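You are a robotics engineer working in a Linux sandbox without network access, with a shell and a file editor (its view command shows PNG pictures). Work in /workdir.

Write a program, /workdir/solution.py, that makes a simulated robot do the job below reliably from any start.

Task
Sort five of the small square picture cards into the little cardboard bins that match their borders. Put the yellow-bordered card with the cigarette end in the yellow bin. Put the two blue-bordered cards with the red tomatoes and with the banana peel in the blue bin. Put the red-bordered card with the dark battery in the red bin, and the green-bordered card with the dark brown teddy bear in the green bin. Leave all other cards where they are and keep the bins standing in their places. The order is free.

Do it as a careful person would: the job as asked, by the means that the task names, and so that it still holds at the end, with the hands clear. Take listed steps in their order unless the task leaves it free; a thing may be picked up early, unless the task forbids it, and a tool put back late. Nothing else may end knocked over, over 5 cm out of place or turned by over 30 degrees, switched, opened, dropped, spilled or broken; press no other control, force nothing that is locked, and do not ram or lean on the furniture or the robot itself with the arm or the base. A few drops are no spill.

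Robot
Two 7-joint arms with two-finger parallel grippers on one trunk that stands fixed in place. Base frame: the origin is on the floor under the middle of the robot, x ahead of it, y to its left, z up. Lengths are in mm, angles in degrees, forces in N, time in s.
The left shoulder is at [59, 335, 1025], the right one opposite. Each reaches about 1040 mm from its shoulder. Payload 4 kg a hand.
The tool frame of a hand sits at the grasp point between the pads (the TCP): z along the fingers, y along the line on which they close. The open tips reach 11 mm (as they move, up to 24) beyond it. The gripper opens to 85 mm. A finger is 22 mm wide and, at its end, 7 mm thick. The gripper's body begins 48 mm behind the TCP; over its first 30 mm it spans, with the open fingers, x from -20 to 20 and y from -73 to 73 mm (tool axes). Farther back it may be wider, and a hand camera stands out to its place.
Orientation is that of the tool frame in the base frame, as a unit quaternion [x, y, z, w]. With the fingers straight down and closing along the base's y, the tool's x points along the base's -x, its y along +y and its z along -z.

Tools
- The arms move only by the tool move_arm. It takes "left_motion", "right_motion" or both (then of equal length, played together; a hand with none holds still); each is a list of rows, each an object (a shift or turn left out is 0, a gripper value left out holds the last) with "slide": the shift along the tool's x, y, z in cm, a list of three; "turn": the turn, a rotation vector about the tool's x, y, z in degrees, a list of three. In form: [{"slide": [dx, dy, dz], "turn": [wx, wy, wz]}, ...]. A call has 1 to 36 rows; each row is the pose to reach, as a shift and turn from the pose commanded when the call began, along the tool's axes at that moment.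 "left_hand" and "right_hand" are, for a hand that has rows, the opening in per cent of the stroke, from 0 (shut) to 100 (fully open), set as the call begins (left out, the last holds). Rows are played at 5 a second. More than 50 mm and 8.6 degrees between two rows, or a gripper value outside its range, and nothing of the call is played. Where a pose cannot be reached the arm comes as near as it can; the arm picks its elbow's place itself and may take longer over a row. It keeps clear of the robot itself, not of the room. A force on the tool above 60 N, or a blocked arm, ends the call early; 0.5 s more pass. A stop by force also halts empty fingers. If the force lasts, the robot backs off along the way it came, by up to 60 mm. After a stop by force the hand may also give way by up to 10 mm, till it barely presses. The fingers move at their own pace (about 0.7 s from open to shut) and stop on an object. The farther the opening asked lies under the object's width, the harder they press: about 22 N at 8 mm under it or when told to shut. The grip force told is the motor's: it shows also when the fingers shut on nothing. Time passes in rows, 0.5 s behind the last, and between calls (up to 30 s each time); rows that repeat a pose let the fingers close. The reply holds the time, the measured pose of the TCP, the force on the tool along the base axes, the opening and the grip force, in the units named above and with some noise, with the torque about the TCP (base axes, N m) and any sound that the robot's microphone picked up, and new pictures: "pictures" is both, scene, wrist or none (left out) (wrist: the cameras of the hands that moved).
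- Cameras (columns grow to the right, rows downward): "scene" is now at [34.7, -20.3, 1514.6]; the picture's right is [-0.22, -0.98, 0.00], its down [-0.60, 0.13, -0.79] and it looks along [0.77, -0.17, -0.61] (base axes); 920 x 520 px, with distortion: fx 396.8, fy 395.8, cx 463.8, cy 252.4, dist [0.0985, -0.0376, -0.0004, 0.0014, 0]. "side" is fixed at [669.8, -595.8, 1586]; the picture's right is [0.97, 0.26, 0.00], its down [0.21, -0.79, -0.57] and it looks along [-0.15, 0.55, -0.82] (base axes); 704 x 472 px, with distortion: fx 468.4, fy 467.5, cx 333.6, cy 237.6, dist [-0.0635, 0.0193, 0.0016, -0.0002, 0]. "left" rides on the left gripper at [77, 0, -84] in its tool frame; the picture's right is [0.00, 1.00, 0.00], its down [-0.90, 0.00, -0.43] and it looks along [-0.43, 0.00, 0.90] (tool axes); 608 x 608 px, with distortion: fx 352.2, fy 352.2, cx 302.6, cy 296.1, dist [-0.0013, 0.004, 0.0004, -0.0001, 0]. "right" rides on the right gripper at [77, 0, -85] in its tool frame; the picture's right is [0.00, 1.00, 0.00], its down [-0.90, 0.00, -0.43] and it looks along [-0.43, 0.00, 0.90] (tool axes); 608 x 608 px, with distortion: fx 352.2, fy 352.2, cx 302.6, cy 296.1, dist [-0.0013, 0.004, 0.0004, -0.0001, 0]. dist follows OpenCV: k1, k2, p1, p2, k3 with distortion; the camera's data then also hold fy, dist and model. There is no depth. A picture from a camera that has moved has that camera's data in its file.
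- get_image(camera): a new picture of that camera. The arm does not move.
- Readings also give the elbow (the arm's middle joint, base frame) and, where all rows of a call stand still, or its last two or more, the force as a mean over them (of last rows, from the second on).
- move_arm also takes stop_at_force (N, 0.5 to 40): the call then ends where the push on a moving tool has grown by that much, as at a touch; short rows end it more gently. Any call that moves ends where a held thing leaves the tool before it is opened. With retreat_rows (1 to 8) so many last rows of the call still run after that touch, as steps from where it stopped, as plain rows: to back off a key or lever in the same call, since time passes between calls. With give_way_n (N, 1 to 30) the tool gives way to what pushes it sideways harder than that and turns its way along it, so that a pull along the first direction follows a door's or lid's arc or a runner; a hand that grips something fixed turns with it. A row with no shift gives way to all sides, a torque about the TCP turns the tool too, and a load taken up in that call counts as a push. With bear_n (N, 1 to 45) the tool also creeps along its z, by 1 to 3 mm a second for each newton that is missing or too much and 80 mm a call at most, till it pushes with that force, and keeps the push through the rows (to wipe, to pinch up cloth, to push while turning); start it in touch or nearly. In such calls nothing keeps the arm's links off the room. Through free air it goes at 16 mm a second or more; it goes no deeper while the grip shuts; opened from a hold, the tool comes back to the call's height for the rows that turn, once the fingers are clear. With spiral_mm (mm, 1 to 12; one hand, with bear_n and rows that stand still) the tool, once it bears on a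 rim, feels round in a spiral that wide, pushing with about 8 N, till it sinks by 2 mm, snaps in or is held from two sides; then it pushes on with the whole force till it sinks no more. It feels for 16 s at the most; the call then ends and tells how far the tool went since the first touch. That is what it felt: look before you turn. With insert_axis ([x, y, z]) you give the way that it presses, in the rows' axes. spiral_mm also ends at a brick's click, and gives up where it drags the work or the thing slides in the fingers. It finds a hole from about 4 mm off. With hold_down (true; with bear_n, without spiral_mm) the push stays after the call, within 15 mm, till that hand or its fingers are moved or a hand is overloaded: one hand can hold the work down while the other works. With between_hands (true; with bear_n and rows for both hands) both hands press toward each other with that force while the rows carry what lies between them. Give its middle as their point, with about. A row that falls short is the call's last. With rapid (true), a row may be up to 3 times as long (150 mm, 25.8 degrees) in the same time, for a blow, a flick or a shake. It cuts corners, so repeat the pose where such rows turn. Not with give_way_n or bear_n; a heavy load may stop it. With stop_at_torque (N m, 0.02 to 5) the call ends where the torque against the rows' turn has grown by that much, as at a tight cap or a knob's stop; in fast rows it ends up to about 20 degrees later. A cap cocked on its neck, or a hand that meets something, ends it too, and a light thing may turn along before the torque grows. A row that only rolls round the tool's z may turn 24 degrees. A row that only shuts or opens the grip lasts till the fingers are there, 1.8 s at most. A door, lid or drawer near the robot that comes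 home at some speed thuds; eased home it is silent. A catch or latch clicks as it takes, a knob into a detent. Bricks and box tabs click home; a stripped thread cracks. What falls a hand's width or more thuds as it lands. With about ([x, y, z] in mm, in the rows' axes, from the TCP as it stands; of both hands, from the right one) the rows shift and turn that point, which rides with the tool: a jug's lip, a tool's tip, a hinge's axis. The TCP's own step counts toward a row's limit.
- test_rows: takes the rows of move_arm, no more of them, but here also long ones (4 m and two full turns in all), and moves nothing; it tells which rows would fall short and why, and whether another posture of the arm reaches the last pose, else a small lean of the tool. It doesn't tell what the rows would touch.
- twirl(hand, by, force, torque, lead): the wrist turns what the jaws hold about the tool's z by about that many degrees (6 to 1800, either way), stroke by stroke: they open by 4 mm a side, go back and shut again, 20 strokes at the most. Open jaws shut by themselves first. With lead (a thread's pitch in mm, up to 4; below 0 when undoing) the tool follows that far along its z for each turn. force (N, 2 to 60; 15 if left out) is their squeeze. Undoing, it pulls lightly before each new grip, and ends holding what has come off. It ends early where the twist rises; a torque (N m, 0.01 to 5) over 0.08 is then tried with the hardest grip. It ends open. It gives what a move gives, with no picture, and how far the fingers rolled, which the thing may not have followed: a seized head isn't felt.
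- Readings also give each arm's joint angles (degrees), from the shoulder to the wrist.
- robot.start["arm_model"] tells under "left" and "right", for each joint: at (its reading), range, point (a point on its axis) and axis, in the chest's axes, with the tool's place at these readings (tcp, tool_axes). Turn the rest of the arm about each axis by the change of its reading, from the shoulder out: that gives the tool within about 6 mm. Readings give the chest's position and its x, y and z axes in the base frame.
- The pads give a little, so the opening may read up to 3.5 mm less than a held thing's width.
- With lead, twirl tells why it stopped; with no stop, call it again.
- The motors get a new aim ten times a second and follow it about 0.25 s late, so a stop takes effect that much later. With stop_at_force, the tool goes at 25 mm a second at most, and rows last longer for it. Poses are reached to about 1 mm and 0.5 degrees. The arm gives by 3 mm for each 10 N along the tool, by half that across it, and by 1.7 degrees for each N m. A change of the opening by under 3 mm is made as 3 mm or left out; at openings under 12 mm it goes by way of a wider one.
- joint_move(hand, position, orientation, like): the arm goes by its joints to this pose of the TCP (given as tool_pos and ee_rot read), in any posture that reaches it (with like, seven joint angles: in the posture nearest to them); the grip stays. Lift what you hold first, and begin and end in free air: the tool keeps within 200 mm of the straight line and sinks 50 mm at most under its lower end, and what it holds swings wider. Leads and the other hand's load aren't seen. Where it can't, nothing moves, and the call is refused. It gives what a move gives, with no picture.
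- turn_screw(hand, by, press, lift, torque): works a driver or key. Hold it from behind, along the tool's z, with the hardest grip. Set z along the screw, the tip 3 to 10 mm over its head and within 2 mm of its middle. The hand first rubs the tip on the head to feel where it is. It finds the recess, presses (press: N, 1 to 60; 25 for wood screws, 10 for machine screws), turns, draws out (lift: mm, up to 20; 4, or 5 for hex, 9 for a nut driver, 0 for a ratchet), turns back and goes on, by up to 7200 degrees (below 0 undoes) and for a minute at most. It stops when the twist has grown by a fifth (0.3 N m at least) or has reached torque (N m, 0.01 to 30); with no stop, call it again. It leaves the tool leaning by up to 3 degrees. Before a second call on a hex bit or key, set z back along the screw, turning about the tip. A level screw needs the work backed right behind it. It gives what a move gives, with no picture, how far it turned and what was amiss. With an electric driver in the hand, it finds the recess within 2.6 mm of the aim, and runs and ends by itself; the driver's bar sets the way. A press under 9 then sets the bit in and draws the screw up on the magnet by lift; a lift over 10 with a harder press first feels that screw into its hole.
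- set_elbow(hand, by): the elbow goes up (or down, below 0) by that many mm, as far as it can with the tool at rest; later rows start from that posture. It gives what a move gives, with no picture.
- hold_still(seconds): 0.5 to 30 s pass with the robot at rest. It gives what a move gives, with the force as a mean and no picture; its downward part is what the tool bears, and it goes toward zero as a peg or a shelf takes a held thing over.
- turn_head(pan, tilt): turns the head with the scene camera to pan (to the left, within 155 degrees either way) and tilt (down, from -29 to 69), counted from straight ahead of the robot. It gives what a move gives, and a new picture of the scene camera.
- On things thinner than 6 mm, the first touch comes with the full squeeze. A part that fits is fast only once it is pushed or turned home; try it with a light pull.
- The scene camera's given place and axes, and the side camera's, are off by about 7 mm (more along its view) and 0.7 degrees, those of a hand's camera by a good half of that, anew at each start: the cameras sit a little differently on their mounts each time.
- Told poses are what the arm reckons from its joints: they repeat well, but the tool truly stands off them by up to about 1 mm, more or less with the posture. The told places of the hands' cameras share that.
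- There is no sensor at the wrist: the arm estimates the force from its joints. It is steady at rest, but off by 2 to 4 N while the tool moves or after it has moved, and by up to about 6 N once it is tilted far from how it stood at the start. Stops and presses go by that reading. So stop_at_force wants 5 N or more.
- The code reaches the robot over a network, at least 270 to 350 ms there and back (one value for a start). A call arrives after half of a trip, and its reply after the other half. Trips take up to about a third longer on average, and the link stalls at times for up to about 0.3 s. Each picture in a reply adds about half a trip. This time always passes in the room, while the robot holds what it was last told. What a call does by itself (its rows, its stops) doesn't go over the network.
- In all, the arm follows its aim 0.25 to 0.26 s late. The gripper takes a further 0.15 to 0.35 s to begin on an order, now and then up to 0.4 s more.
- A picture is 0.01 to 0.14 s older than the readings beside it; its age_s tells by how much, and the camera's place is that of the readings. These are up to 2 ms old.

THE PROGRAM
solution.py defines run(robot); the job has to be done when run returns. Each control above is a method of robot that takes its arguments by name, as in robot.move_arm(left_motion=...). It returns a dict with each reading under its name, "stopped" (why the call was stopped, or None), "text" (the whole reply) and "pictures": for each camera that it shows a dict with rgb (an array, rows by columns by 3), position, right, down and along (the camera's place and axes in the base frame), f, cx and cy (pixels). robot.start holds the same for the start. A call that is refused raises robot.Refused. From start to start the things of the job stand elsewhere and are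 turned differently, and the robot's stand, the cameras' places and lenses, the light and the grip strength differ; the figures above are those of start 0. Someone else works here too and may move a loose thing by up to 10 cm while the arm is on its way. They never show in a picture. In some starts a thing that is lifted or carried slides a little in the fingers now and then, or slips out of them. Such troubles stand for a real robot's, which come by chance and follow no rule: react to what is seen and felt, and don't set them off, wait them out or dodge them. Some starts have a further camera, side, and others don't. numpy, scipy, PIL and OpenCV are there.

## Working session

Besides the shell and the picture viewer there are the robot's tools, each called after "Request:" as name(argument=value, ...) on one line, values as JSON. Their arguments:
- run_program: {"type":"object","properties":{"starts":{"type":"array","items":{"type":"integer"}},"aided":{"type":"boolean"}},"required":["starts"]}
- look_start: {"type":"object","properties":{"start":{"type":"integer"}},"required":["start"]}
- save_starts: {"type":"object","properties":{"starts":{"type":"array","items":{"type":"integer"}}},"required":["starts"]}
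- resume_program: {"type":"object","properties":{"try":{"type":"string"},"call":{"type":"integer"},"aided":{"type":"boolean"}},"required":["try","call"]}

Start 0 reads:
t: 0.0
left_tool_pos: [501.9, 208.7, 1028.4]
left_ee_rot: [0.0, 1.0, 0.0, 0.0]
left_force: [0.0, 0.0, 0.0]
left_ft_torque: [0.0, 0.0, 0.0]
left_opening: 85.1
left_grip_force: 0.0
left_joint angles: [-10.8, 26.7, -40.8, 82.0, 17.5, 77.7, 149.3]
left_elbow: [240.9, 371.1, 1402.9]
right_tool_pos: [422.4, -181.7, 1100.9]
right_ee_rot: [0.0, 1.0, 0.001, 0.001]
right_force: [0.0, 0.0, 0.0]
right_ft_torque: [0.0, 0.0, 0.0]
right_opening: 85.1
right_grip_force: 0.1
right_joint angles: [-17.8, 17.8, -55.2, 83.0, 14.5, 86.6, 143.1]
right_elbow: [175.0, -376.0, 1427.1]
chest position: [0.2, 0.2, 1024.9]
chest axes: [[1.0, -0.0002, 0.0], [0.0002, 1.0, 0.0], [0.0, 0.0, 1.0]]
head pan, tilt: [-12.6, 37.7]
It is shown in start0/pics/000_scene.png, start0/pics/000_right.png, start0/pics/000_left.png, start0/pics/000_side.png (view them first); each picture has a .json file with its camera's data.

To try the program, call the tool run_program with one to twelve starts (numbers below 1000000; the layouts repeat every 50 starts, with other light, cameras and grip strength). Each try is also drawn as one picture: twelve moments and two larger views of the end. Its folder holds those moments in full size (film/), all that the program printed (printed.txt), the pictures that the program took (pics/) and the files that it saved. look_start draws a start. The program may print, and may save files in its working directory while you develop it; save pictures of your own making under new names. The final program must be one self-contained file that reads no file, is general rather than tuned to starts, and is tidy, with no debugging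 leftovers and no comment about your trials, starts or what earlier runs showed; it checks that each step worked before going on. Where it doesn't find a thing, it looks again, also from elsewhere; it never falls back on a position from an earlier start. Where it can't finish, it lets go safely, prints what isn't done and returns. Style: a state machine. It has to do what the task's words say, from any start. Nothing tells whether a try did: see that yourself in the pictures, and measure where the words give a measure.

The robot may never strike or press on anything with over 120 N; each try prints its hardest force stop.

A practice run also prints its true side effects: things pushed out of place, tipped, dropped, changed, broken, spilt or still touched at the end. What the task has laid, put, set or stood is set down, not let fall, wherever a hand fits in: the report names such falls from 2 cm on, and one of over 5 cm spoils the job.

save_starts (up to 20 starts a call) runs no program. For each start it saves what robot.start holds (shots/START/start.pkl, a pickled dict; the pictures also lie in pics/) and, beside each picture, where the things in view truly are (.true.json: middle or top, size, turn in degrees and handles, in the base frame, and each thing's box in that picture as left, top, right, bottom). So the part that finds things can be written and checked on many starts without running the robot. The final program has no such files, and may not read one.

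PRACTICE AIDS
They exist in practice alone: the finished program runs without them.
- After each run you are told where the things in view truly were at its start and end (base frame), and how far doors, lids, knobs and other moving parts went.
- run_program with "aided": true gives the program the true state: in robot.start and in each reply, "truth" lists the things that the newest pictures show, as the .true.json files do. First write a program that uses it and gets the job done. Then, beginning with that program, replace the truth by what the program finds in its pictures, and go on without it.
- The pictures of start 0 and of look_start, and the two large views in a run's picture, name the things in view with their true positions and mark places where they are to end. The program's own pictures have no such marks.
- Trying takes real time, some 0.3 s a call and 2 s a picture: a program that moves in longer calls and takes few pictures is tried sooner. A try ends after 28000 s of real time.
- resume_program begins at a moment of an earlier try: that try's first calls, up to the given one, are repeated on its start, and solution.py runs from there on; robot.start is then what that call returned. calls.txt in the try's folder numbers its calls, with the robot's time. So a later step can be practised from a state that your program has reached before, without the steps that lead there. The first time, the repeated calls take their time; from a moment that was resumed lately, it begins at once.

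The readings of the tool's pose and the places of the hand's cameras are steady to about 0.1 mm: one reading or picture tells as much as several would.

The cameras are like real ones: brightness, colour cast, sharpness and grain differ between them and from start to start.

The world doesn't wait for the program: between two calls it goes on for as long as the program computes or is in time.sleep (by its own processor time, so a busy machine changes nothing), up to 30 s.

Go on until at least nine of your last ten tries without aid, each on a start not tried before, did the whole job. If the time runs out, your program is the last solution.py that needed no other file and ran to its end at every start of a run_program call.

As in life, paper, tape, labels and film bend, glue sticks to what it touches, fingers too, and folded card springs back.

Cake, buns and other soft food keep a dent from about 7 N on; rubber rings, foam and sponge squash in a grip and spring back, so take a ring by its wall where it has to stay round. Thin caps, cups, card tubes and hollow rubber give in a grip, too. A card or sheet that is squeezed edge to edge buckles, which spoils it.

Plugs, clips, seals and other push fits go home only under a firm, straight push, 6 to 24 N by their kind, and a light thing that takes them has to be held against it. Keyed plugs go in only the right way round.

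```bash
cd /workdir; ls -laR . | head -50; cat start0/pics/*.json; nproc; free -g; python -c "import cv2, numpy, scipy; print(cv2.__version__, numpy.__version__, scipy.__version__)"
```

```text
.:
total 16
drwxr-xr-x  4 agent agent 4096 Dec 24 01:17 .
drwxr-xr-x 22 root  root  4096 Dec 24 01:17 ..
drwxr-xr-x  2 agent agent 4096 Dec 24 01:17 pics
drwxr-xr-x  3 agent agent 4096 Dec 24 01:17 start0

./pics:
total 8
drwxr-xr-x 2 agent agent 4096 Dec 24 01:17 .
drwxr-xr-x 4 agent agent 4096 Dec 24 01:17 ..

./start0:
total 12
drwxr-xr-x 3 agent agent 4096 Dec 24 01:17 .
drwxr-xr-x 4 agent agent 4096 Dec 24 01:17 ..
drwxr-xr-x 2 agent agent 4096 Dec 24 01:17 pics

./start0/pics:
total 2140
drwxr-xr-x 2 agent agent   4096 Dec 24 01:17 .
drwxr-xr-x 3 agent agent   4096 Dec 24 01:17 ..
-rw-r--r-- 1 agent agent    271 Jan  1  1970 000_left.json
-rw-r--r-- 1 agent agent 516438 Jan  1  1970 000_left.png
-rw-r--r-- 1 agent agent    274 Jan  1  1970 000_right.json
-rw-r--r-- 1 agent agent 494131 Jan  1  1970 000_right.png
-rw-r--r-- 1 agent agent    275 Jan  1  1970 000_scene.json
-rw-r--r-- 1 agent agent 715409 Jan  1  1970 000_scene.png
-rw-r--r-- 1 agent agent    272 Jan  1  1970 000_side.json
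-rw-r--r-- 1 agent agent 431726 Jan  1  1970 000_side.png
{"position": [426.3, 208.4, 1113.3], "right": [-0.0012, 1.0, -0.0022], "down": [0.9024, 0.0021, 0.431], "along": [0.431, -0.0015, -0.9024], "f": 352.2, "cx": 302.6, "cy": 296.1, "fy": 352.2, "dist": [-0.0013, 0.004, 0.0004, -0.0001, 0], "model": "radial", "age_s": 0.039}{"position": [345.7, -182.1, 1185.6], "right": [-0.0003, 1.0, -0.0006], "down": [0.9025, 0.0006, 0.4308], "along": [0.4308, -0.0005, -0.9025], "f": 352.2, "cx": 302.6, "cy": 296.1, "fy": 352.2, "dist": [-0.0013, 0.004, 0.0004, -0.0001, 0], "model": "radial", "age_s": 0.028}{"position": [34.7, -20.3, 1514.6], "right": [-0.2182, -0.9759, 0.0], "down": [-0.5964, 0.1333, -0.7915], "along": [0.7725, -0.1727, -0.6111], "f": 396.8, "cx": 463.8, "cy": 252.4, "fy": 395.8, "dist": [0.0985, -0.0376, -0.0004, 0.0014, 0], "model": "radial", "age_s": 0.028}{"position": [669.8, -595.8, 1586.0], "right": [0.9661, 0.2582, 0.0], "down": [0.2117, -0.7922, -0.5724], "along": [-0.1478, 0.553, -0.82], "f": 468.4, "cx": 333.6, "cy": 237.6, "fy": 467.5, "dist": [-0.0635, 0.0193, 0.0016, -0.0002, 0], "model": "radial", "age_s": 0.109}2
               total        used        free      shared  buff/cache   available
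Mem:               3           0           3           0           0           3
Swap:              0           0           0
4.12.0 2.3.5 1.16.1
```

View /workdir/start0/pics/000_scene.png

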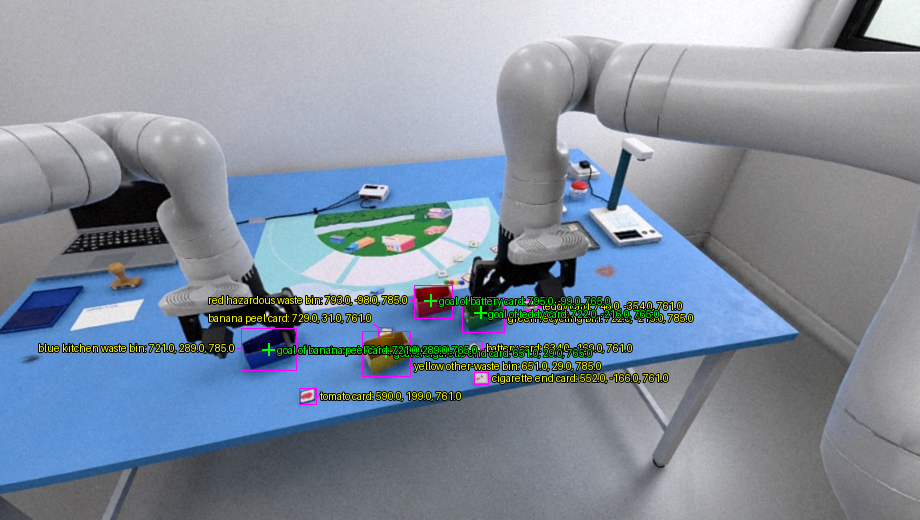

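View /workdir/start0/pics/000_right.png

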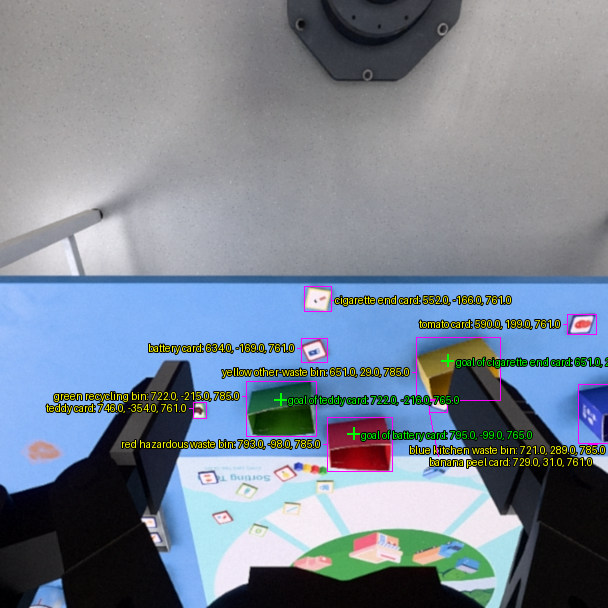

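View /workdir/start0/pics/000_left.png

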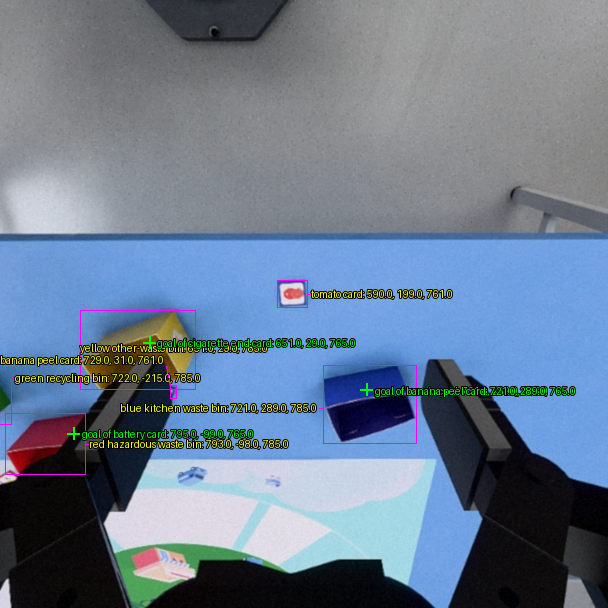

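View /workdir/start0/pics/000_side.png

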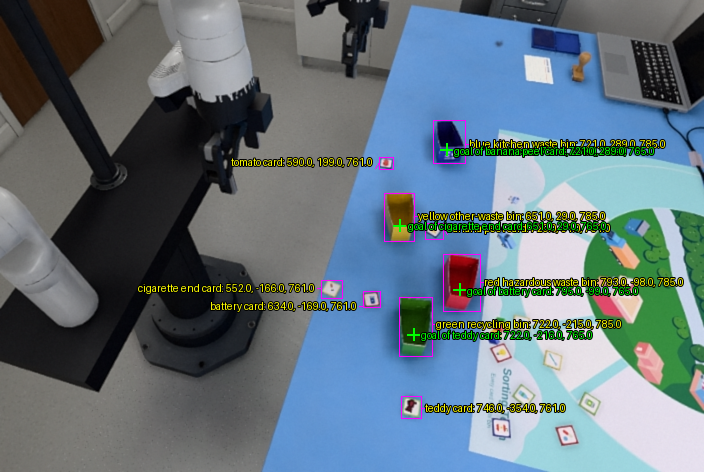

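Request:
save_starts(starts=[0,1,2,3,4,5,6,7,8,9,10,11,12,13,14,15,16,17,18,19])

```text
shots/0: start.pkl, pics/000_scene.true.json, pics/000_right.true.json, pics/000_left.true.json, pics/000_side.true.json
shots/1: start.pkl, pics/000_scene.true.json, pics/000_right.true.json, pics/000_left.true.json, pics/000_side.true.json
shots/2: start.pkl, pics/000_scene.true.json, pics/000_right.true.json, pics/000_left.true.json, pics/000_side.true.json
shots/3: start.pkl, pics/000_scene.true.json, pics/000_right.true.json, pics/000_left.true.json, pics/000_side.true.json
shots/4: start.pkl, pics/000_scene.true.json, pics/000_right.true.json, pics/000_left.true.json, pics/000_side.true.json
shots/5: start.pkl, pics/000_scene.true.json, pics/000_right.true.json, pics/000_left.true.json, pics/000_side.true.json
shots/6: start.pkl, pics/000_scene.true.json, pics/000_right.true.json, pics/000_left.true.json, pics/000_side.true.json
shots/7: start.pkl, pics/000_scene.true.json, pics/000_right.true.json, pics/000_left.true.json, pics/000_side.true.json
shots/8: start.pkl, pics/000_scene.true.json, pics/000_right.true.json, pics/000_left.true.json, pics/000_side.true.json
shots/9: start.pkl, pics/000_scene.true.json, pics/000_right.true.json, pics/000_left.true.json, pics/000_side.true.json
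shots/10: start.pkl, pics/000_scene.true.json, pics/000_right.true.json, pics/000_left.true.json, pics/000_side.true.json
shots/11: start.pkl, pics/000_scene.true.json, pics/000_right.true.json, pics/000_left.true.json, pics/000_side.true.json
shots/12: start.pkl, pics/000_scene.true.json, pics/000_right.true.json, pics/000_left.true.json, pics/000_side.true.json
shots/13: start.pkl, pics/000_scene.true.json, pics/000_right.true.json, pics/000_left.true.json, pics/000_side.true.json
shots/14: start.pkl, pics/000_scene.true.json, pics/000_right.true.json, pics/000_left.true.json, pics/000_side.true.json
shots/15: start.pkl, pics/000_scene.true.json, pics/000_right.true.json, pics/000_left.true.json, pics/000_side.true.json
shots/16: start.pkl, pics/000_scene.true.json, pics/000_right.true.json, pics/000_left.true.json, pics/000_side.true.json
shots/17: start.pkl, pics/000_scene.true.json, pics/000_right.true.json, pics/000_left.true.json, pics/000_side.true.json
shots/18: start.pkl, pics/000_scene.true.json, pics/000_right.true.json, pics/000_left.true.json, pics/000_side.true.json
shots/19: start.pkl, pics/000_scene.true.json, pics/000_right.true.json, pics/000_left.true.json, pics/000_side.true.json
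```

```bash
cd /workdir; ls shots/0 shots/0/pics; cat shots/0/pics/000_side.true.json; echo; python -c "
import pickle
s=pickle.load(open('shots/0/start.pkl','rb'))
for k,v in s.items():
    if k=='pictures':
        for c,p in v.items(): print(c,{a:(b if a!='rgb' else b.shape) for a,b in p.items()})
    else: print(k,repr(v))
"
```

```text
shots/0:
pics
start.pkl

shots/0/pics:
000_left.json
000_left.png
000_left.true.json
000_right.json
000_right.png
000_right.true.json
000_scene.json
000_scene.png
000_scene.true.json
000_side.json
000_side.png
000_side.true.json
{"time_s": 0.0, "things": [{"name": "cigarette end card", "centre": [552.0, -166.0, 761.0], "size": [30.0, 30.0, 3.0], "yaw": -10.0, "tilt": 0, "foot_top_z": [760.0, 763.0], "box": [321, 280, 342, 298]}, {"name": "yellow other-waste bin", "centre": [651.0, 29.0, 785.0], "size": [58.0, 94.0, 50.0], "yaw": -165.0, "tilt": 0, "foot_top_z": [760.0, 810.0], "box": [384, 193, 414, 241]}, {"name": "tomato card", "centre": [590.0, 199.0, 761.0], "size": [30.0, 30.0, 3.0], "yaw": 94.0, "tilt": 0, "foot_top_z": [760.0, 763.0], "box": [379, 157, 393, 169]}, {"name": "blue kitchen waste bin", "centre": [721.0, 289.0, 785.0], "size": [58.0, 93.0, 50.0], "yaw": 19.0, "tilt": 0, "foot_top_z": [760.0, 810.0], "box": [433, 120, 465, 163]}, {"name": "battery card", "centre": [634.0, -169.0, 761.0], "size": [30.0, 30.0, 3.0], "yaw": -68.0, "tilt": 0, "foot_top_z": [760.0, 763.0], "box": [363, 291, 380, 307]}, {"name": "red hazardous waste bin", "centre": [793.0, -98.0, 785.0], "size": [62.0, 96.0, 50.0], "yaw": -179.0, "tilt": 0, "foot_top_z": [760.0, 810.0], "box": [443, 254, 480, 311]}, {"name": "teddy card", "centre": [746.0, -354.0, 761.0], "size": [30.0, 30.0, 3.0], "yaw": 92.0, "tilt": 0, "foot_top_z": [760.0, 763.0], "box":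 [401, 396, 421, 418]}, {"name": "green recycling bin", "centre": [722.0, -215.0, 785.0], "size": [59.0, 93.0, 50.0], "yaw": -172.0, "tilt": 0, "foot_top_z": [760.0, 810.0], "box": [399, 297, 432, 356]}, {"name": "banana peel card", "centre": [729.0, 31.0, 761.0], "size": [30.0, 30.0, 3.0], "yaw": -23.0, "tilt": 0, "foot_top_z": [760.0, 763.0], "box": [425, 223, 443, 239]}]}
stopped None
text 't: 0.0\nleft_tool_pos: [501.9, 208.7, 1028.4]\nleft_ee_rot: [0.0, 1.0, 0.0, 0.0]\nleft_force: [0.0, 0.0, 0.0]\nleft_ft_torque: [0.0, 0.0, 0.0]\nleft_opening: 85.1\nleft_grip_force: 0.0\nleft_joint angles: [-10.8, 26.7, -40.8, 82.0, 17.5, 77.7, 149.3]\nleft_elbow: [240.9, 371.1, 1402.9]\nright_tool_pos: [422.4, -181.7, 1100.9]\nright_ee_rot: [0.0, 1.0, 0.001, 0.001]\nright_force: [0.0, 0.0, 0.0]\nright_ft_torque: [0.0, 0.0, 0.0]\nright_opening: 85.1\nright_grip_force: 0.1\nright_joint angles: [-17.8, 17.8, -55.2, 83.0, 14.5, 86.6, 143.1]\nright_elbow: [175.0, -376.0, 1427.1]\nchest position: [0.2, 0.2, 1024.9]\nchest axes: [[1.0, -0.0002, 0.0], [0.0002, 1.0, 0.0], [0.0, 0.0, 1.0]]\nhead pan, tilt: [-12.6, 37.7]'
t 0.0
left_tool_pos [501.9, 208.7, 1028.4]
left_ee_rot [0.0, 1.0, 0.0, 0.0]
left_force [0.0, 0.0, 0.0]
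left_ft_torque [0.0, 0.0, 0.0]
left_opening 85.1
left_grip_force 0.0
left_joint angles [-10.8, 26.7, -40.8, 82.0, 17.5, 77.7, 149.3]
left_elbow [240.9, 371.1, 1402.9]
right_tool_pos [422.4, -181.7, 1100.9]
right_ee_rot [0.0, 1.0, 0.001, 0.001]
right_force [0.0, 0.0, 0.0]
right_ft_torque [0.0, 0.0, 0.0]
right_opening 85.1
right_grip_force 0.1
right_joint angles [-17.8, 17.8, -55.2, 83.0, 14.5, 86.6, 143.1]
right_elbow [175.0, -376.0, 1427.1]
chest position [0.2, 0.2, 1024.9]
chest axes [[1.0, -0.0002, 0.0], [0.0002, 1.0, 0.0], [0.0, 0.0, 1.0]]
head pan, tilt [-12.6, 37.7]
scene {'position': array([  34.7,  -20.3, 1514.6]), 'right': array([-0.2182, -0.9759,  0.    ]), 'down': array([-0.5964,  0.1333, -0.7915]), 'along': array([ 0.7725, -0.1727, -0.6111]), 'f': 396.8, 'cx': 463.8, 'cy': 252.4, 'fy': 395.8, 'dist': array([ 0.0985, -0.0376, -0.0004,  0.0014,  0.    ]), 'model': 'radial', 'age_s': 0.028, 'rgb': (520, 920, 3)}
right {'position': array([ 345.7, -182.1, 1185.6]), 'right': array([-3.e-04,  1.e+00, -6.e-04]), 'down': array([9.025e-01, 6.000e-04, 4.308e-01]), 'along': array([ 4.308e-01, -5.000e-04, -9.025e-01]), 'f': 352.2, 'cx': 302.6, 'cy': 296.1, 'fy': 352.2, 'dist': array([-0.0013,  0.004 ,  0.0004, -0.0001,  0.    ]), 'model': 'radial', 'age_s': 0.028, 'rgb': (608, 608, 3)}
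left {'position': array([ 426.3,  208.4, 1113.3]), 'right': array([-0.0012,  1.    , -0.0022]), 'down': array([0.9024, 0.0021, 0.431 ]), 'along': array([ 0.431 , -0.0015, -0.9024]), 'f': 352.2, 'cx': 302.6, 'cy': 296.1, 'fy': 352.2, 'dist': array([-0.0013,  0.004 ,  0.0004, -0.0001,  0.    ]), 'model': 'radial', 'age_s': 0.039, 'rgb': (608, 608, 3)}
side {'position': array([ 669.8, -595.8, 1586. ]), 'right': array([0.9661, 0.2582, 0.    ]), 'down': array([ 0.2117, -0.7922, -0.5724]), 'along': array([-0.1478,  0.553 , -0.82  ]), 'f': 468.4, 'cx': 333.6, 'cy': 237.6, 'fy': 467.5, 'dist': array([-0.0635,  0.0193,  0.0016, -0.0002,  0.    ]), 'model': 'radial', 'age_s': 0.109, 'rgb': (472, 704, 3)}
arm_model {'left': {'at': [-10.77, 26.66, -40.83, 82.05, 17.47, 77.67, 149.25], 'range': [[-175.0, 175.0], [-126.0, 126.0], [-175.0, 175.0], [2.0, 145.0], [-175.0, 175.0], [-117.0, 117.0], [-175.0, 175.0]], 'point': [[60.0, 330.0, -128.4], [59.0, 335.3, 0.0], [150.5, 359.2, 188.0], [240.5, 371.4, 377.9], [412.8, 261.9, 335.5], [501.7, 208.8, 313.0], [501.7, 208.6, 145.5]], 'axis': [[0.0, 0.0, -1.0], [-0.1869, 0.9824, 0.0], [0.4408, 0.0838, 0.8937], [0.4326, 0.8525, -0.2933], [0.8399, -0.4993, -0.2126], [0.511, 0.8596, 0.0], [0.0009, -0.0005, -1.0]], 'slides': [False, False, False, False, False, False, False], 'tcp': [501.9, 208.5, 3.5], 'tool_axes': [[-1.0, -0.0003, -0.0009], [-0.0003, 1.0, -0.0005], [0.0009, -0.0005, -1.0]]}, 'right': {'at': [-17.84, 17.77, -55.16, 83.05, 14.51, 86.6, 143.12], 'range': [[-175.0, 175.0], [-126.0, 126.0], [-175.0, 175.0], [2.0, 145.0], [-175.0, 175.0], [-117.0, 117.0], [-175.0, 175.0]], 'point': [[60.0, -330.0, -128.4], [58.4, -335.1, 0.0], [117.5, -360.8, 200.3], [175.0, -375.5, 402.3], [337.9, -245.7, 391.8], [422.4, -182.1, 385.7], [422.4, -181.8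, 218.3]], 'axis': [[0.0, 0.0, 1.0], [0.3063, 0.9519, 0.0], [-0.2904, 0.0935, -0.9523], [-0.569, 0.7833, 0.2504], [-0.7988, -0.5988, 0.0578], [-0.5998, 0.8002, 0.0003], [-0.001, -0.0012, 1.0]], 'slides': [False, False, False, False, False, False, False], 'tcp': [422.6, -181.6, 76.2], 'tool_axes': [[-1.0, 0.0004, -0.001], [0.0004, 1.0, 0.0012], [0.001, 0.0012, -1.0]]}}
```

Request:
save_starts(starts=[20,21,22,23,24,25,26,27,28,29,30,31,32,33,34,35,36,37,38,39])

```text
shots/20: start.pkl, pics/000_scene.true.json, pics/000_right.true.json, pics/000_left.true.json, pics/000_side.true.json
shots/21: start.pkl, pics/000_scene.true.json, pics/000_right.true.json, pics/000_left.true.json, pics/000_side.true.json
shots/22: start.pkl, pics/000_scene.true.json, pics/000_right.true.json, pics/000_left.true.json, pics/000_side.true.json
shots/23: start.pkl, pics/000_scene.true.json, pics/000_right.true.json, pics/000_left.true.json, pics/000_side.true.json
shots/24: start.pkl, pics/000_scene.true.json, pics/000_right.true.json, pics/000_left.true.json, pics/000_side.true.json
shots/25: start.pkl, pics/000_scene.true.json, pics/000_right.true.json, pics/000_left.true.json, pics/000_side.true.json
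shots/26: start.pkl, pics/000_scene.true.json, pics/000_right.true.json, pics/000_left.true.json, pics/000_side.true.json
shots/27: start.pkl, pics/000_scene.true.json, pics/000_right.true.json, pics/000_left.true.json, pics/000_side.true.json
shots/28: start.pkl, pics/000_scene.true.json, pics/000_right.true.json, pics/000_left.true.json, pics/000_side.true.json
shots/29: start.pkl, pics/000_scene.true.json, pics/000_right.true.json, pics/000_left.true.json, pics/000_side.true.json
shots/30: start.pkl, pics/000_scene.true.json, pics/000_right.true.json, pics/000_left.true.json, pics/000_side.true.json
shots/31: start.pkl, pics/000_scene.true.json, pics/000_right.true.json, pics/000_left.true.json, pics/000_side.true.json
shots/32: start.pkl, pics/000_scene.true.json, pics/000_right.true.json, pics/000_left.true.json, pics/000_side.true.json
shots/33: start.pkl, pics/000_scene.true.json, pics/000_right.true.json, pics/000_left.true.json, pics/000_side.true.json
shots/34: start.pkl, pics/000_scene.true.json, pics/000_right.true.json, pics/000_left.true.json, pics/000_side.true.json
shots/35: start.pkl, pics/000_scene.true.json, pics/000_right.true.json, pics/000_left.true.json, pics/000_side.true.json
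shots/36: start.pkl, pics/000_scene.true.json, pics/000_right.true.json, pics/000_left.true.json, pics/000_side.true.json
shots/37: start.pkl, pics/000_scene.true.json, pics/000_right.true.json, pics/000_left.true.json, pics/000_side.true.json
shots/38: start.pkl, pics/000_scene.true.json, pics/000_right.true.json, pics/000_left.true.json, pics/000_side.true.json
shots/39: start.pkl, pics/000_scene.true.json, pics/000_right.true.json, pics/000_left.true.json, pics/000_side.true.json
```

```bash
cd /workdir; cat > truth.py <<'E'
import json,glob,pickle
def truth(s):
    d={}
    for f in glob.glob(f'shots/{s}/pics/*.true.json'):
        for t in json.load(open(f))['things']: d[t['name']]=t
    return d
def start(s): return pickle.load(open(f'shots/{s}/start.pkl','rb'))
E
python -c "
from truth import *
for s in range(20):
    d=truth(s); st=start(s)
    print(s, st['left_tool_pos'], st['right_tool_pos'], st['chest position'], st['head pan, tilt'], list(st['pictures']), [ (p['rgb'].shape[:2],p['f']) for p in st['pictures'].values()])
    for n in sorted(d): t=d[n]; print('   ',n,t['centre'],t['size'],t['yaw'],t['foot_top_z'])
"
```

```text
0 [501.9, 208.7, 1028.4] [422.4, -181.7, 1100.9] [0.2, 0.2, 1024.9] [-12.6, 37.7] ['scene', 'right', 'left', 'side'] [((520, 920), 396.8), ((608, 608), 352.2), ((608, 608), 352.2), ((472, 704), 468.4)]
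    banana peel card [729.0, 31.0, 761.0] [30.0, 30.0, 3.0] -23.0 [760.0, 763.0]
    battery card [634.0, -169.0, 761.0] [30.0, 30.0, 3.0] -68.0 [760.0, 763.0]
    blue kitchen waste bin [721.0, 289.0, 785.0] [58.0, 93.0, 50.0] 19.0 [760.0, 810.0]
    cigarette end card [552.0, -166.0, 761.0] [30.0, 30.0, 3.0] -10.0 [760.0, 763.0]
    green recycling bin [722.0, -215.0, 785.0] [59.0, 93.0, 50.0] -172.0 [760.0, 810.0]
    red hazardous waste bin [793.0, -98.0, 785.0] [62.0, 96.0, 50.0] -179.0 [760.0, 810.0]
    teddy card [746.0, -354.0, 761.0] [30.0, 30.0, 3.0] 92.0 [760.0, 763.0]
    tomato card [590.0, 199.0, 761.0] [30.0, 30.0, 3.0] 94.0 [760.0, 763.0]
    yellow other-waste bin [651.0, 29.0, 785.0] [58.0, 94.0, 50.0] -165.0 [760.0, 810.0]
1 [442.0, 126.6, 1076.6] [493.8, -227.1, 1037.0] [0.0, 0.1, 1024.7] [9.5, 38.9] ['scene', 'right', 'left', 'side'] [((520, 920), 331.7), ((608, 608), 352.2), ((608, 608), 352.2), ((472, 704), 475.7)]
    banana peel card [629.0, 307.0, 761.0] [30.0, 30.0, 3.0] -92.0 [760.0, 763.0]
    battery card [749.0, -136.0, 761.0] [30.0, 30.0, 3.0] 99.0 [760.0, 763.0]
    blue kitchen waste bin [790.0, 83.0, 785.0] [58.0, 93.0, 50.0] -68.0 [760.0, 810.0]
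    cigarette end card [688.0, -172.0, 761.0] [30.0, 30.0, 3.0] -169.0 [760.0, 763.0]
    green recycling bin [834.0, -388.0, 785.0] [59.0, 93.0, 50.0] -27.0 [760.0, 810.0]
    red hazardous waste bin [780.0, -42.0, 785.0] [62.0, 96.0, 50.0] -175.0 [760.0, 810.0]
    teddy card [617.0, -299.0, 761.0] [30.0, 30.0, 3.0] 4.0 [760.0, 763.0]
    tomato card [801.0, 334.0, 761.0] [30.0, 30.0, 3.0] 85.0 [760.0, 763.0]
    yellow other-waste bin [640.0, -24.0, 785.0] [58.0, 94.0, 50.0] 117.0 [760.0, 810.0]
2 [485.5, 243.2, 1045.7] [442.8, -123.7, 1129.9] [0.0, 0.1, 1024.8] [-9.1, 42.5] ['scene', 'right', 'left', 'side'] [((520, 920), 403.8), ((608, 608), 352.2), ((608, 608), 352.2), ((472, 704), 484.2)]
    banana peel card [691.0, 170.0, 761.0] [30.0, 30.0, 3.0] 67.0 [760.0, 763.0]
    battery card [603.0, -179.0, 761.0] [30.0, 30.0, 3.0] -73.0 [760.0, 763.0]
    blue kitchen waste bin [748.0, 291.0, 785.0] [58.0, 93.0, 50.0] 94.0 [760.0, 810.0]
    cigarette end card [618.0, 97.0, 761.0] [30.0, 30.0, 3.0] -63.0 [760.0, 763.0]
    green recycling bin [614.0, -345.0, 785.0] [59.0, 93.0, 50.0] 176.0 [760.0, 810.0]
    red hazardous waste bin [701.0, -127.0, 785.0] [62.0, 96.0, 50.0] 138.0 [760.0, 810.0]
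    teddy card [673.0, 13.0, 761.0] [30.0, 30.0, 3.0] 162.0 [760.0, 763.0]
    tomato card [680.0, 212.0, 761.0] [30.0, 30.0, 3.0] -13.0 [760.0, 763.0]
    yellow other-waste bin [752.0, 92.0, 785.0] [58.0, 94.0, 50.0] -29.0 [760.0, 810.0]
3 [424.8, 176.6, 1068.4] [438.9, -139.3, 1086.5] [0.1, 0.1, 1024.8] [-7.9, 40.1] ['scene', 'right', 'left', 'side'] [((520, 920), 378.7), ((608, 608), 352.2), ((608, 608), 352.2), ((472, 704), 454.0)]
    banana peel card [691.0, 338.0, 761.0] [30.0, 30.0, 3.0] 54.0 [760.0, 763.0]
    battery card [616.0, 54.0, 761.0] [30.0, 30.0, 3.0] 96.0 [760.0, 763.0]
    blue kitchen waste bin [799.0, 371.0, 785.0] [58.0, 93.0, 50.0] 159.0 [760.0, 810.0]
    cigarette end card [693.0, 79.0, 761.0] [30.0, 30.0, 3.0] -177.0 [760.0, 763.0]
    green recycling bin [796.0, -272.0, 785.0] [59.0, 93.0, 50.0] 48.0 [760.0, 810.0]
    red hazardous waste bin [794.0, 90.0, 785.0] [62.0, 96.0, 50.0] 142.0 [760.0, 810.0]
    teddy card [751.0, -427.0, 761.0] [30.0, 30.0, 3.0] 4.0 [760.0, 763.0]
    tomato card [840.0, 287.0, 761.0] [30.0, 30.0, 3.0] 175.0 [760.0, 763.0]
    yellow other-waste bin [678.0, -92.0, 785.0] [58.0, 94.0, 50.0] 59.0 [760.0, 810.0]
4 [471.0, 269.8, 1098.3] [421.5, -183.2, 1083.0] [-0.1, -0.0, 1024.7] [-1.9, 45.2] ['scene', 'right', 'left', 'side'] [((520, 920), 394.5), ((608, 608), 352.2), ((608, 608), 352.2), ((472, 704), 475.4)]
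    banana peel card [767.0, 358.0, 761.0] [30.0, 30.0, 3.0] 8.0 [760.0, 763.0]
    battery card [692.0, 0.0, 761.0] [30.0, 30.0, 3.0] 112.0 [760.0, 763.0]
    blue kitchen waste bin [839.0, 440.0, 785.0] [58.0, 93.0, 50.0] 75.0 [760.0, 810.0]
    cigarette end card [843.0, 121.0, 761.0] [30.0, 30.0, 3.0] 124.0 [760.0, 763.0]
    green recycling bin [689.0, -286.0, 785.0] [59.0, 93.0, 50.0] 76.0 [760.0, 810.0]
    red hazardous waste bin [828.0, -74.0, 785.0] [62.0, 96.0, 50.0] -150.0 [760.0, 810.0]
    teddy card [855.0, -433.0, 761.0] [30.0, 30.0, 3.0] 169.0 [760.0, 763.0]
    tomato card [802.0, 309.0, 761.0] [30.0, 30.0, 3.0] 168.0 [760.0, 763.0]
    yellow other-waste bin [670.0, 183.0, 785.0] [58.0, 94.0, 50.0] 178.0 [760.0, 810.0]
5 [423.5, 178.7, 1116.0] [489.9, -236.6, 1024.9] [0.0, -0.0, 1024.7] [-1.7, 34.3] ['scene', 'right', 'left', 'side'] [((520, 920), 399.9), ((608, 608), 352.2), ((608, 608), 352.2), ((472, 704), 434.1)]
    banana peel card [640.0, 233.0, 761.0] [30.0, 30.0, 3.0] -167.0 [760.0, 763.0]
    battery card [749.0, -82.0, 761.0] [30.0, 30.0, 3.0] 79.0 [760.0, 763.0]
    blue kitchen waste bin [845.0, 385.0, 785.0] [58.0, 93.0, 50.0] -50.0 [760.0, 810.0]
    cigarette end card [826.0, 168.0, 761.0] [30.0, 30.0, 3.0] 179.0 [760.0, 763.0]
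    green recycling bin [743.0, -468.0, 785.0] [59.0, 93.0, 50.0] 51.0 [760.0, 810.0]
    red hazardous waste bin [763.0, -211.0, 785.0] [62.0, 96.0, 50.0] 17.0 [760.0, 810.0]
    teddy card [701.0, -391.0, 761.0] [30.0, 30.0, 3.0] -21.0 [760.0, 763.0]
    tomato card [851.0, 247.0, 761.0] [30.0, 30.0, 3.0] 142.0 [760.0, 763.0]
    yellow other-waste bin [850.0, -101.0, 785.0] [58.0, 94.0, 50.0] -3.0 [760.0, 810.0]
6 [473.5, 266.5, 1030.8] [428.8, -163.6, 1082.9] [0.0, -0.1, 1024.7] [3.1, 39.4] ['scene', 'right', 'left', 'side'] [((520, 920), 378.5), ((608, 608), 352.2), ((608, 608), 352.2), ((472, 704), 454.0)]
    banana peel card [789.0, 261.0, 761.0] [30.0, 30.0, 3.0] -106.0 [760.0, 763.0]
    battery card [767.0, -242.0, 761.0] [30.0, 30.0, 3.0] -23.0 [760.0, 763.0]
    blue kitchen waste bin [841.0, 358.0, 785.0] [58.0, 93.0, 50.0] 80.0 [760.0, 810.0]
    cigarette end card [743.0, -112.0, 761.0] [30.0, 30.0, 3.0] -28.0 [760.0, 763.0]
    green recycling bin [750.0, -374.0, 785.0] [59.0, 93.0, 50.0] -88.0 [760.0, 810.0]
    red hazardous waste bin [814.0, -47.0, 785.0] [62.0, 96.0, 50.0] -174.0 [760.0, 810.0]
    teddy card [722.0, -42.0, 761.0] [30.0, 30.0, 3.0] 171.0 [760.0, 763.0]
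    tomato card [633.0, 387.0, 761.0] [30.0, 30.0, 3.0] -152.0 [760.0, 763.0]
    yellow other-waste bin [793.0, 164.0, 785.0] [58.0, 94.0, 50.0] -87.0 [760.0, 810.0]
7 [412.9, 201.1, 1107.3] [484.1, -247.6, 1060.6] [-0.1, -0.1, 1024.9] [-5.9, 51.4] ['scene', 'right', 'left', 'side'] [((520, 920), 419.3), ((608, 608), 352.2), ((608, 608), 352.2), ((472, 704), 539.4)]
    banana peel card [645.0, 300.0, 761.0] [30.0, 30.0, 3.0] -159.0 [760.0, 763.0]
    battery card [900.0, -256.0, 761.0] [30.0, 30.0, 3.0] 9.0 [760.0, 763.0]
    blue kitchen waste bin [826.0, 237.0, 785.0] [58.0, 93.0, 50.0] -65.0 [760.0, 810.0]
    cigarette end card [891.0, 140.0, 761.0] [30.0, 30.0, 3.0] 165.0 [760.0, 763.0]
    green recycling bin [808.0, -346.0, 785.0] [59.0, 93.0, 50.0] -137.0 [760.0, 810.0]
    red hazardous waste bin [834.0, -62.0, 785.0] [62.0, 96.0, 50.0] -104.0 [760.0, 810.0]
    teddy card [861.0, -439.0, 761.0] [30.0, 30.0, 3.0] 28.0 [760.0, 763.0]
    tomato card [673.0, 137.0, 761.0] [30.0, 30.0, 3.0] 34.0 [760.0, 763.0]
    yellow other-waste bin [822.0, 130.0, 785.0] [58.0, 94.0, 50.0] -91.0 [760.0, 810.0]
8 [446.2, 111.8, 1102.6] [497.4, -219.9, 1031.4] [-0.1, 0.1, 1024.9] [-12.1, 30.9] ['scene', 'right', 'left', 'side'] [((520, 920), 331.3), ((608, 608), 352.2), ((608, 608), 352.2), ((472, 704), 594.6)]
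    banana peel card [723.0, 87.0, 761.0] [30.0, 30.0, 3.0] 93.0 [760.0, 763.0]
    battery card [801.0, -139.0, 761.0] [30.0, 30.0, 3.0] -87.0 [760.0, 763.0]
    blue kitchen waste bin [835.0, 204.0, 785.0] [58.0, 93.0, 50.0] 118.0 [760.0, 810.0]
    cigarette end card [751.0, -76.0, 761.0] [30.0, 30.0, 3.0] 57.0 [760.0, 763.0]
    green recycling bin [881.0, -389.0, 785.0] [59.0, 93.0, 50.0] 121.0 [760.0, 810.0]
    red hazardous waste bin [874.0, -72.0, 785.0] [62.0, 96.0, 50.0] -90.0 [760.0, 810.0]
    teddy card [734.0, -374.0, 761.0] [30.0, 30.0, 3.0] 170.0 [760.0, 763.0]
    tomato card [706.0, 173.0, 761.0] [30.0, 30.0, 3.0] 172.0 [760.0, 763.0]
    yellow other-waste bin [839.0, 36.0, 785.0] [58.0, 94.0, 50.0] 142.0 [760.0, 810.0]
9 [431.1, 159.5, 1082.4] [417.0, -194.2, 1084.0] [-0.0, 0.1, 1024.9] [-0.4, 41.9] ['scene', 'right', 'left', 'side'] [((520, 920), 367.2), ((608, 608), 352.2), ((608, 608), 352.2), ((472, 704), 432.8)]
    banana peel card [754.0, 270.0, 761.0] [30.0, 30.0, 3.0] -173.0 [760.0, 763.0]
    battery card [750.0, -88.0, 761.0] [30.0, 30.0, 3.0] -86.0 [760.0, 763.0]
    blue kitchen waste bin [838.0, 386.0, 785.0] [58.0, 93.0, 50.0] -14.0 [760.0, 810.0]
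    cigarette end card [626.0, -155.0, 761.0] [30.0, 30.0, 3.0] -150.0 [760.0, 763.0]
    green recycling bin [703.0, -212.0, 785.0] [59.0, 93.0, 50.0] -150.0 [760.0, 810.0]
    red hazardous waste bin [667.0, 29.0, 785.0] [62.0, 96.0, 50.0] 113.0 [760.0, 810.0]
    teddy card [671.0, -396.0, 761.0] [30.0, 30.0, 3.0] 141.0 [760.0, 763.0]
    tomato card [732.0, 337.0, 761.0] [30.0, 30.0, 3.0] 4.0 [760.0, 763.0]
    yellow other-waste bin [817.0, -65.0, 785.0] [58.0, 94.0, 50.0] -6.0 [760.0, 810.0]
10 [471.0, 271.0, 1073.2] [425.9, -174.0, 1066.1] [0.1, 0.1, 1024.8] [17.1, 35.1] ['scene', 'right', 'left', 'side'] [((520, 920), 334.8), ((608, 608), 352.2), ((608, 608), 352.2), ((472, 704), 590.9)]
    banana peel card [706.0, 110.0, 761.0] [30.0, 30.0, 3.0] -176.0 [760.0, 763.0]
    battery card [635.0, 29.0, 761.0] [30.0, 30.0, 3.0] 93.0 [760.0, 763.0]
    blue kitchen waste bin [718.0, 375.0, 785.0] [58.0, 93.0, 50.0] 9.0 [760.0, 810.0]
    cigarette end card [615.0, 106.0, 761.0] [30.0, 30.0, 3.0] -49.0 [760.0, 763.0]
    green recycling bin [780.0, -287.0, 785.0] [59.0, 93.0, 50.0] -27.0 [760.0, 810.0]
    red hazardous waste bin [782.0, -41.0, 785.0] [62.0, 96.0, 50.0] -74.0 [760.0, 810.0]
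    teddy card [688.0, -196.0, 761.0] [30.0, 30.0, 3.0] -64.0 [760.0, 763.0]
    tomato card [647.0, 252.0, 761.0] [30.0, 30.0, 3.0] -94.0 [760.0, 763.0]
    yellow other-waste bin [844.0, 72.0, 785.0] [58.0, 94.0, 50.0] 129.0 [760.0, 810.0]
11 [426.9, 170.3, 1095.8] [486.4, -242.8, 1063.3] [0.0, 0.1, 1024.8] [5.6, 37.8] ['scene', 'right', 'left', 'side'] [((520, 920), 338.3), ((608, 608), 352.2), ((608, 608), 352.2), ((472, 704), 520.4)]
    banana peel card [636.0, 190.0, 761.0] [30.0, 30.0, 3.0] 168.0 [760.0, 763.0]
    battery card [578.0, 66.0, 761.0] [30.0, 30.0, 3.0] 99.0 [760.0, 763.0]
    blue kitchen waste bin [614.0, 327.0, 785.0] [58.0, 93.0, 50.0] 40.0 [760.0, 810.0]
    cigarette end card [596.0, -64.0, 761.0] [30.0, 30.0, 3.0] -33.0 [760.0, 763.0]
    green recycling bin [738.0, -443.0, 785.0] [59.0, 93.0, 50.0] 105.0 [760.0, 810.0]
    red hazardous waste bin [716.0, -104.0, 785.0] [62.0, 96.0, 50.0] 18.0 [760.0, 810.0]
    teddy card [548.0, -356.0, 761.0] [30.0, 30.0, 3.0] -57.0 [760.0, 763.0]
    tomato card [573.0, 210.0, 761.0] [30.0, 30.0, 3.0] 139.0 [760.0, 763.0]
    yellow other-waste bin [789.0, 257.0, 785.0] [58.0, 94.0, 50.0] 180.0 [760.0, 810.0]
12 [442.3, 125.9, 1057.8] [420.0, -187.6, 1070.1] [-0.1, 0.1, 1024.8] [-5.0, 52.2] ['scene', 'right', 'left', 'side'] [((520, 920), 358.2), ((608, 608), 352.2), ((608, 608), 352.2), ((472, 704), 545.1)]
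    banana peel card [858.0, 44.0, 761.0] [30.0, 30.0, 3.0] 27.0 [760.0, 763.0]
    battery card [739.0, -200.0, 761.0] [30.0, 30.0, 3.0] -147.0 [760.0, 763.0]
    blue kitchen waste bin [647.0, 191.0, 785.0] [58.0, 93.0, 50.0] 169.0 [760.0, 810.0]
    cigarette end card [735.0, -16.0, 761.0] [30.0, 30.0, 3.0] 91.0 [760.0, 763.0]
    green recycling bin [788.0, -295.0, 785.0] [59.0, 93.0, 50.0] 136.0 [760.0, 810.0]
    red hazardous waste bin [628.0, -164.0, 785.0] [62.0, 96.0, 50.0] 48.0 [760.0, 810.0]
    teddy card [827.0, -184.0, 761.0] [30.0, 30.0, 3.0] -71.0 [760.0, 763.0]
    tomato card [658.0, -42.0, 761.0] [30.0, 30.0, 3.0] -146.0 [760.0, 763.0]
    yellow other-waste bin [801.0, -79.0, 785.0] [58.0, 94.0, 50.0] -175.0 [760.0, 810.0]
13 [419.9, 187.5, 1120.8] [439.2, -136.0, 1064.8] [0.1, 0.1, 1025.0] [21.8, 42.7] ['scene', 'right', 'left', 'side'] [((520, 920), 331.0), ((608, 608), 352.2), ((608, 608), 352.2), ((472, 704), 468.6)]
    banana peel card [743.0, 378.0, 761.0] [30.0, 30.0, 3.0] 58.0 [760.0, 763.0]
    battery card [663.0, -51.0, 761.0] [30.0, 30.0, 3.0] 36.0 [760.0, 763.0]
    blue kitchen waste bin [781.0, 217.0, 785.0] [58.0, 93.0, 50.0] 51.0 [760.0, 810.0]
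    cigarette end card [850.0, -11.0, 761.0] [30.0, 30.0, 3.0] -21.0 [760.0, 763.0]
    green recycling bin [716.0, -139.0, 785.0] [59.0, 93.0, 50.0] 107.0 [760.0, 810.0]
    red hazardous waste bin [760.0, -4.0, 785.0] [62.0, 96.0, 50.0] 144.0 [760.0, 810.0]
    teddy card [801.0, -245.0, 761.0] [30.0, 30.0, 3.0] 28.0 [760.0, 763.0]
    tomato card [607.0, 311.0, 761.0] [30.0, 30.0, 3.0] -155.0 [760.0, 763.0]
    yellow other-waste bin [825.0, 120.0, 785.0] [58.0, 94.0, 50.0] -90.0 [760.0, 810.0]
14 [415.5, 196.1, 1106.5] [429.8, -163.4, 1063.3] [0.1, 0.1, 1024.9] [8.3, 43.2] ['scene', 'right', 'left', 'side'] [((520, 920), 424.0), ((608, 608), 352.2), ((608, 608), 352.2), ((472, 704), 463.2)]
    banana peel card [836.0, 284.0, 761.0] [30.0, 30.0, 3.0] -92.0 [760.0, 763.0]
    battery card [752.0, 129.0, 761.0] [30.0, 30.0, 3.0] 54.0 [760.0, 763.0]
    blue kitchen waste bin [816.0, 16.0, 785.0] [58.0, 93.0, 50.0] 86.0 [760.0, 810.0]
    cigarette end card [657.0, -29.0, 761.0] [30.0, 30.0, 3.0] 40.0 [760.0, 763.0]
    green recycling bin [835.0, -401.0, 785.0] [59.0, 93.0, 50.0] 118.0 [760.0, 810.0]
    red hazardous waste bin [787.0, -94.0, 785.0] [62.0, 96.0, 50.0] -55.0 [760.0, 810.0]
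    teddy card [637.0, -119.0, 761.0] [30.0, 30.0, 3.0] -49.0 [760.0, 763.0]
    tomato card [701.0, 421.0, 761.0] [30.0, 30.0, 3.0] -173.0 [760.0, 763.0]
    yellow other-waste bin [632.0, 121.0, 785.0] [58.0, 94.0, 50.0] 90.0 [760.0, 810.0]
15 [424.3, 176.9, 1114.9] [484.4, -247.3, 1033.5] [0.0, 0.1, 1024.7] [-0.7, 40.5] ['scene', 'right', 'left', 'side'] [((520, 920), 332.1), ((608, 608), 352.2), ((608, 608), 352.2), ((472, 704), 455.5)]
    banana peel card [683.0, 146.0, 761.0] [30.0, 30.0, 3.0] -10.0 [760.0, 763.0]
    battery card [806.0, -354.0, 761.0] [30.0, 30.0, 3.0] 48.0 [760.0, 763.0]
    blue kitchen waste bin [756.0, -19.0, 785.0] [58.0, 93.0, 50.0] 18.0 [760.0, 810.0]
    cigarette end card [789.0, -135.0, 761.0] [30.0, 30.0, 3.0] 40.0 [760.0, 763.0]
    green recycling bin [858.0, -276.0, 785.0] [59.0, 93.0, 50.0] -130.0 [760.0, 810.0]
    red hazardous waste bin [874.0, -122.0, 785.0] [62.0, 96.0, 50.0] -90.0 [760.0, 810.0]
    teddy card [705.0, -135.0, 761.0] [30.0, 30.0, 3.0] 166.0 [760.0, 763.0]
    tomato card [697.0, 248.0, 761.0] [30.0, 30.0, 3.0] -120.0 [760.0, 763.0]
    yellow other-waste bin [918.0, -8.0, 785.0] [58.0, 94.0, 50.0] -179.0 [760.0, 810.0]
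16 [445.2, 113.9, 1101.6] [395.7, -235.0, 1105.7] [0.0, 0.0, 1024.8] [-7.5, 44.3] ['scene', 'right', 'left', 'side'] [((520, 920), 368.0), ((608, 608), 352.2), ((608, 608), 352.2), ((472, 704), 421.0)]
    banana peel card [623.0, 47.0, 761.0] [30.0, 30.0, 3.0] -87.0 [760.0, 763.0]
    battery card [782.0, -160.0, 761.0] [30.0, 30.0, 3.0] 69.0 [760.0, 763.0]
    blue kitchen waste bin [793.0, 119.0, 785.0] [58.0, 93.0, 50.0] -42.0 [760.0, 810.0]
    cigarette end card [697.0, 134.0, 761.0] [30.0, 30.0, 3.0] 107.0 [760.0, 763.0]
    green recycling bin [649.0, -290.0, 785.0] [59.0, 93.0, 50.0] 144.0 [760.0, 810.0]
    red hazardous waste bin [724.0, -73.0, 785.0] [62.0, 96.0, 50.0] 76.0 [760.0, 810.0]
    teddy card [726.0, -488.0, 761.0] [30.0, 30.0, 3.0] 35.0 [760.0, 763.0]
    tomato card [657.0, 72.0, 761.0] [30.0, 30.0, 3.0] 4.0 [760.0, 763.0]
    yellow other-waste bin [843.0, -16.0, 785.0] [58.0, 94.0, 50.0] -26.0 [760.0, 810.0]
17 [522.0, 150.8, 1024.8] [433.9, -152.1, 1082.5] [-0.1, 0.1, 1024.9] [6.2, 45.5] ['scene', 'right', 'left', 'side'] [((520, 920), 378.2), ((608, 608), 352.2), ((608, 608), 352.2), ((472, 704), 505.7)]
    banana peel card [842.0, -40.0, 761.0] [30.0, 30.0, 3.0] 54.0 [760.0, 763.0]
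    battery card [796.0, -83.0, 761.0] [30.0, 30.0, 3.0] 174.0 [760.0, 763.0]
    blue kitchen waste bin [620.0, 77.0, 785.0] [58.0, 93.0, 50.0] -142.0 [760.0, 810.0]
    cigarette end card [753.0, 249.0, 761.0] [30.0, 30.0, 3.0] 76.0 [760.0, 763.0]
    green recycling bin [789.0, -362.0, 785.0] [59.0, 93.0, 50.0] 24.0 [760.0, 810.0]
    red hazardous waste bin [803.0, -231.0, 785.0] [62.0, 96.0, 50.0] 8.0 [760.0, 810.0]
    teddy card [748.0, -134.0, 761.0] [30.0, 30.0, 3.0] 6.0 [760.0, 763.0]
    tomato card [639.0, 277.0, 761.0] [30.0, 30.0, 3.0] -17.0 [760.0, 763.0]
    yellow other-waste bin [802.0, 80.0, 785.0] [58.0, 94.0, 50.0] -9.0 [760.0, 810.0]
18 [445.9, 112.4, 1040.9] [470.5, -272.7, 1048.3] [0.2, 0.2, 1024.7] [-7.5, 40.8] ['scene', 'right', 'left', 'side'] [((520, 920), 389.1), ((608, 608), 352.2), ((608, 608), 352.2), ((472, 704), 502.4)]
    banana peel card [862.0, 222.0, 761.0] [30.0, 30.0, 3.0] -134.0 [760.0, 763.0]
    battery card [745.0, -58.0, 761.0] [30.0, 30.0, 3.0] -125.0 [760.0, 763.0]
    blue kitchen waste bin [796.0, 269.0, 785.0] [58.0, 93.0, 50.0] 159.0 [760.0, 810.0]
    cigarette end card [670.0, 54.0, 761.0] [30.0, 30.0, 3.0] 4.0 [760.0, 763.0]
    green recycling bin [682.0, -346.0, 785.0] [59.0, 93.0, 50.0] -83.0 [760.0, 810.0]
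    red hazardous waste bin [777.0, -251.0, 785.0] [62.0, 96.0, 50.0] 109.0 [760.0, 810.0]
    teddy card [680.0, -412.0, 761.0] [30.0, 30.0, 3.0] -24.0 [760.0, 763.0]
    tomato card [695.0, 148.0, 761.0] [30.0, 30.0, 3.0] -77.0 [760.0, 763.0]
    yellow other-waste bin [848.0, -66.0, 785.0] [58.0, 94.0, 50.0] 152.0 [760.0, 810.0]
19 [462.3, 287.2, 1054.6] [450.6, -91.5, 1067.2] [-0.0, 0.1, 1024.8] [13.8, 38.4] ['scene', 'right', 'left', 'side'] [((520, 920), 383.9), ((608, 608), 352.2), ((608, 608), 352.2), ((472, 704), 470.2)]
    banana peel card [797.0, 203.0, 761.0] [30.0, 30.0, 3.0] -124.0 [760.0, 763.0]
    battery card [743.0, 117.0, 761.0] [30.0, 30.0, 3.0] -68.0 [760.0, 763.0]
    blue kitchen waste bin [891.0, 321.0, 785.0] [58.0, 93.0, 50.0] -126.0 [760.0, 810.0]
    cigarette end card [654.0, 188.0, 761.0] [30.0, 30.0, 3.0] 122.0 [760.0, 763.0]
    green recycling bin [839.0, -206.0, 785.0] [59.0, 93.0, 50.0] -112.0 [760.0, 810.0]
    red hazardous waste bin [694.0, -13.0, 785.0] [62.0, 96.0, 50.0] 170.0 [760.0, 810.0]
    teddy card [704.0, -234.0, 761.0] [30.0, 30.0, 3.0] -135.0 [760.0, 763.0]
    tomato card [707.0, 469.0, 761.0] [30.0, 30.0, 3.0] 41.0 [760.0, 763.0]
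    yellow other-waste bin [835.0, -63.0, 785.0] [58.0, 94.0, 50.0] 69.0 [760.0, 810.0]
```

```bash
cd /workdir; mkdir -p v; python -c "
import cv2, numpy as np
ims=[cv2.imread(f'shots/{s}/pics/000_side.png') for s in [1,2,3,4,5,7]]
cv2.imwrite('v/a.png',np.vstack([np.hstack(ims[i:i+2]) for i in (0,2,4)]))
ims=[cv2.imread(f'shots/{s}/pics/000_{c}.png') for s in [0,2,11] for c in ('right','left')]
cv2.imwrite('v/b.png',cv2.resize(np.vstack([np.hstack(ims[i:i+2])[230:] for i in (0,2,4)]),None,fx=1.3,fy=1.3,interpolation=cv2.INTER_CUBIC))
"
```

```text
(no output)
```

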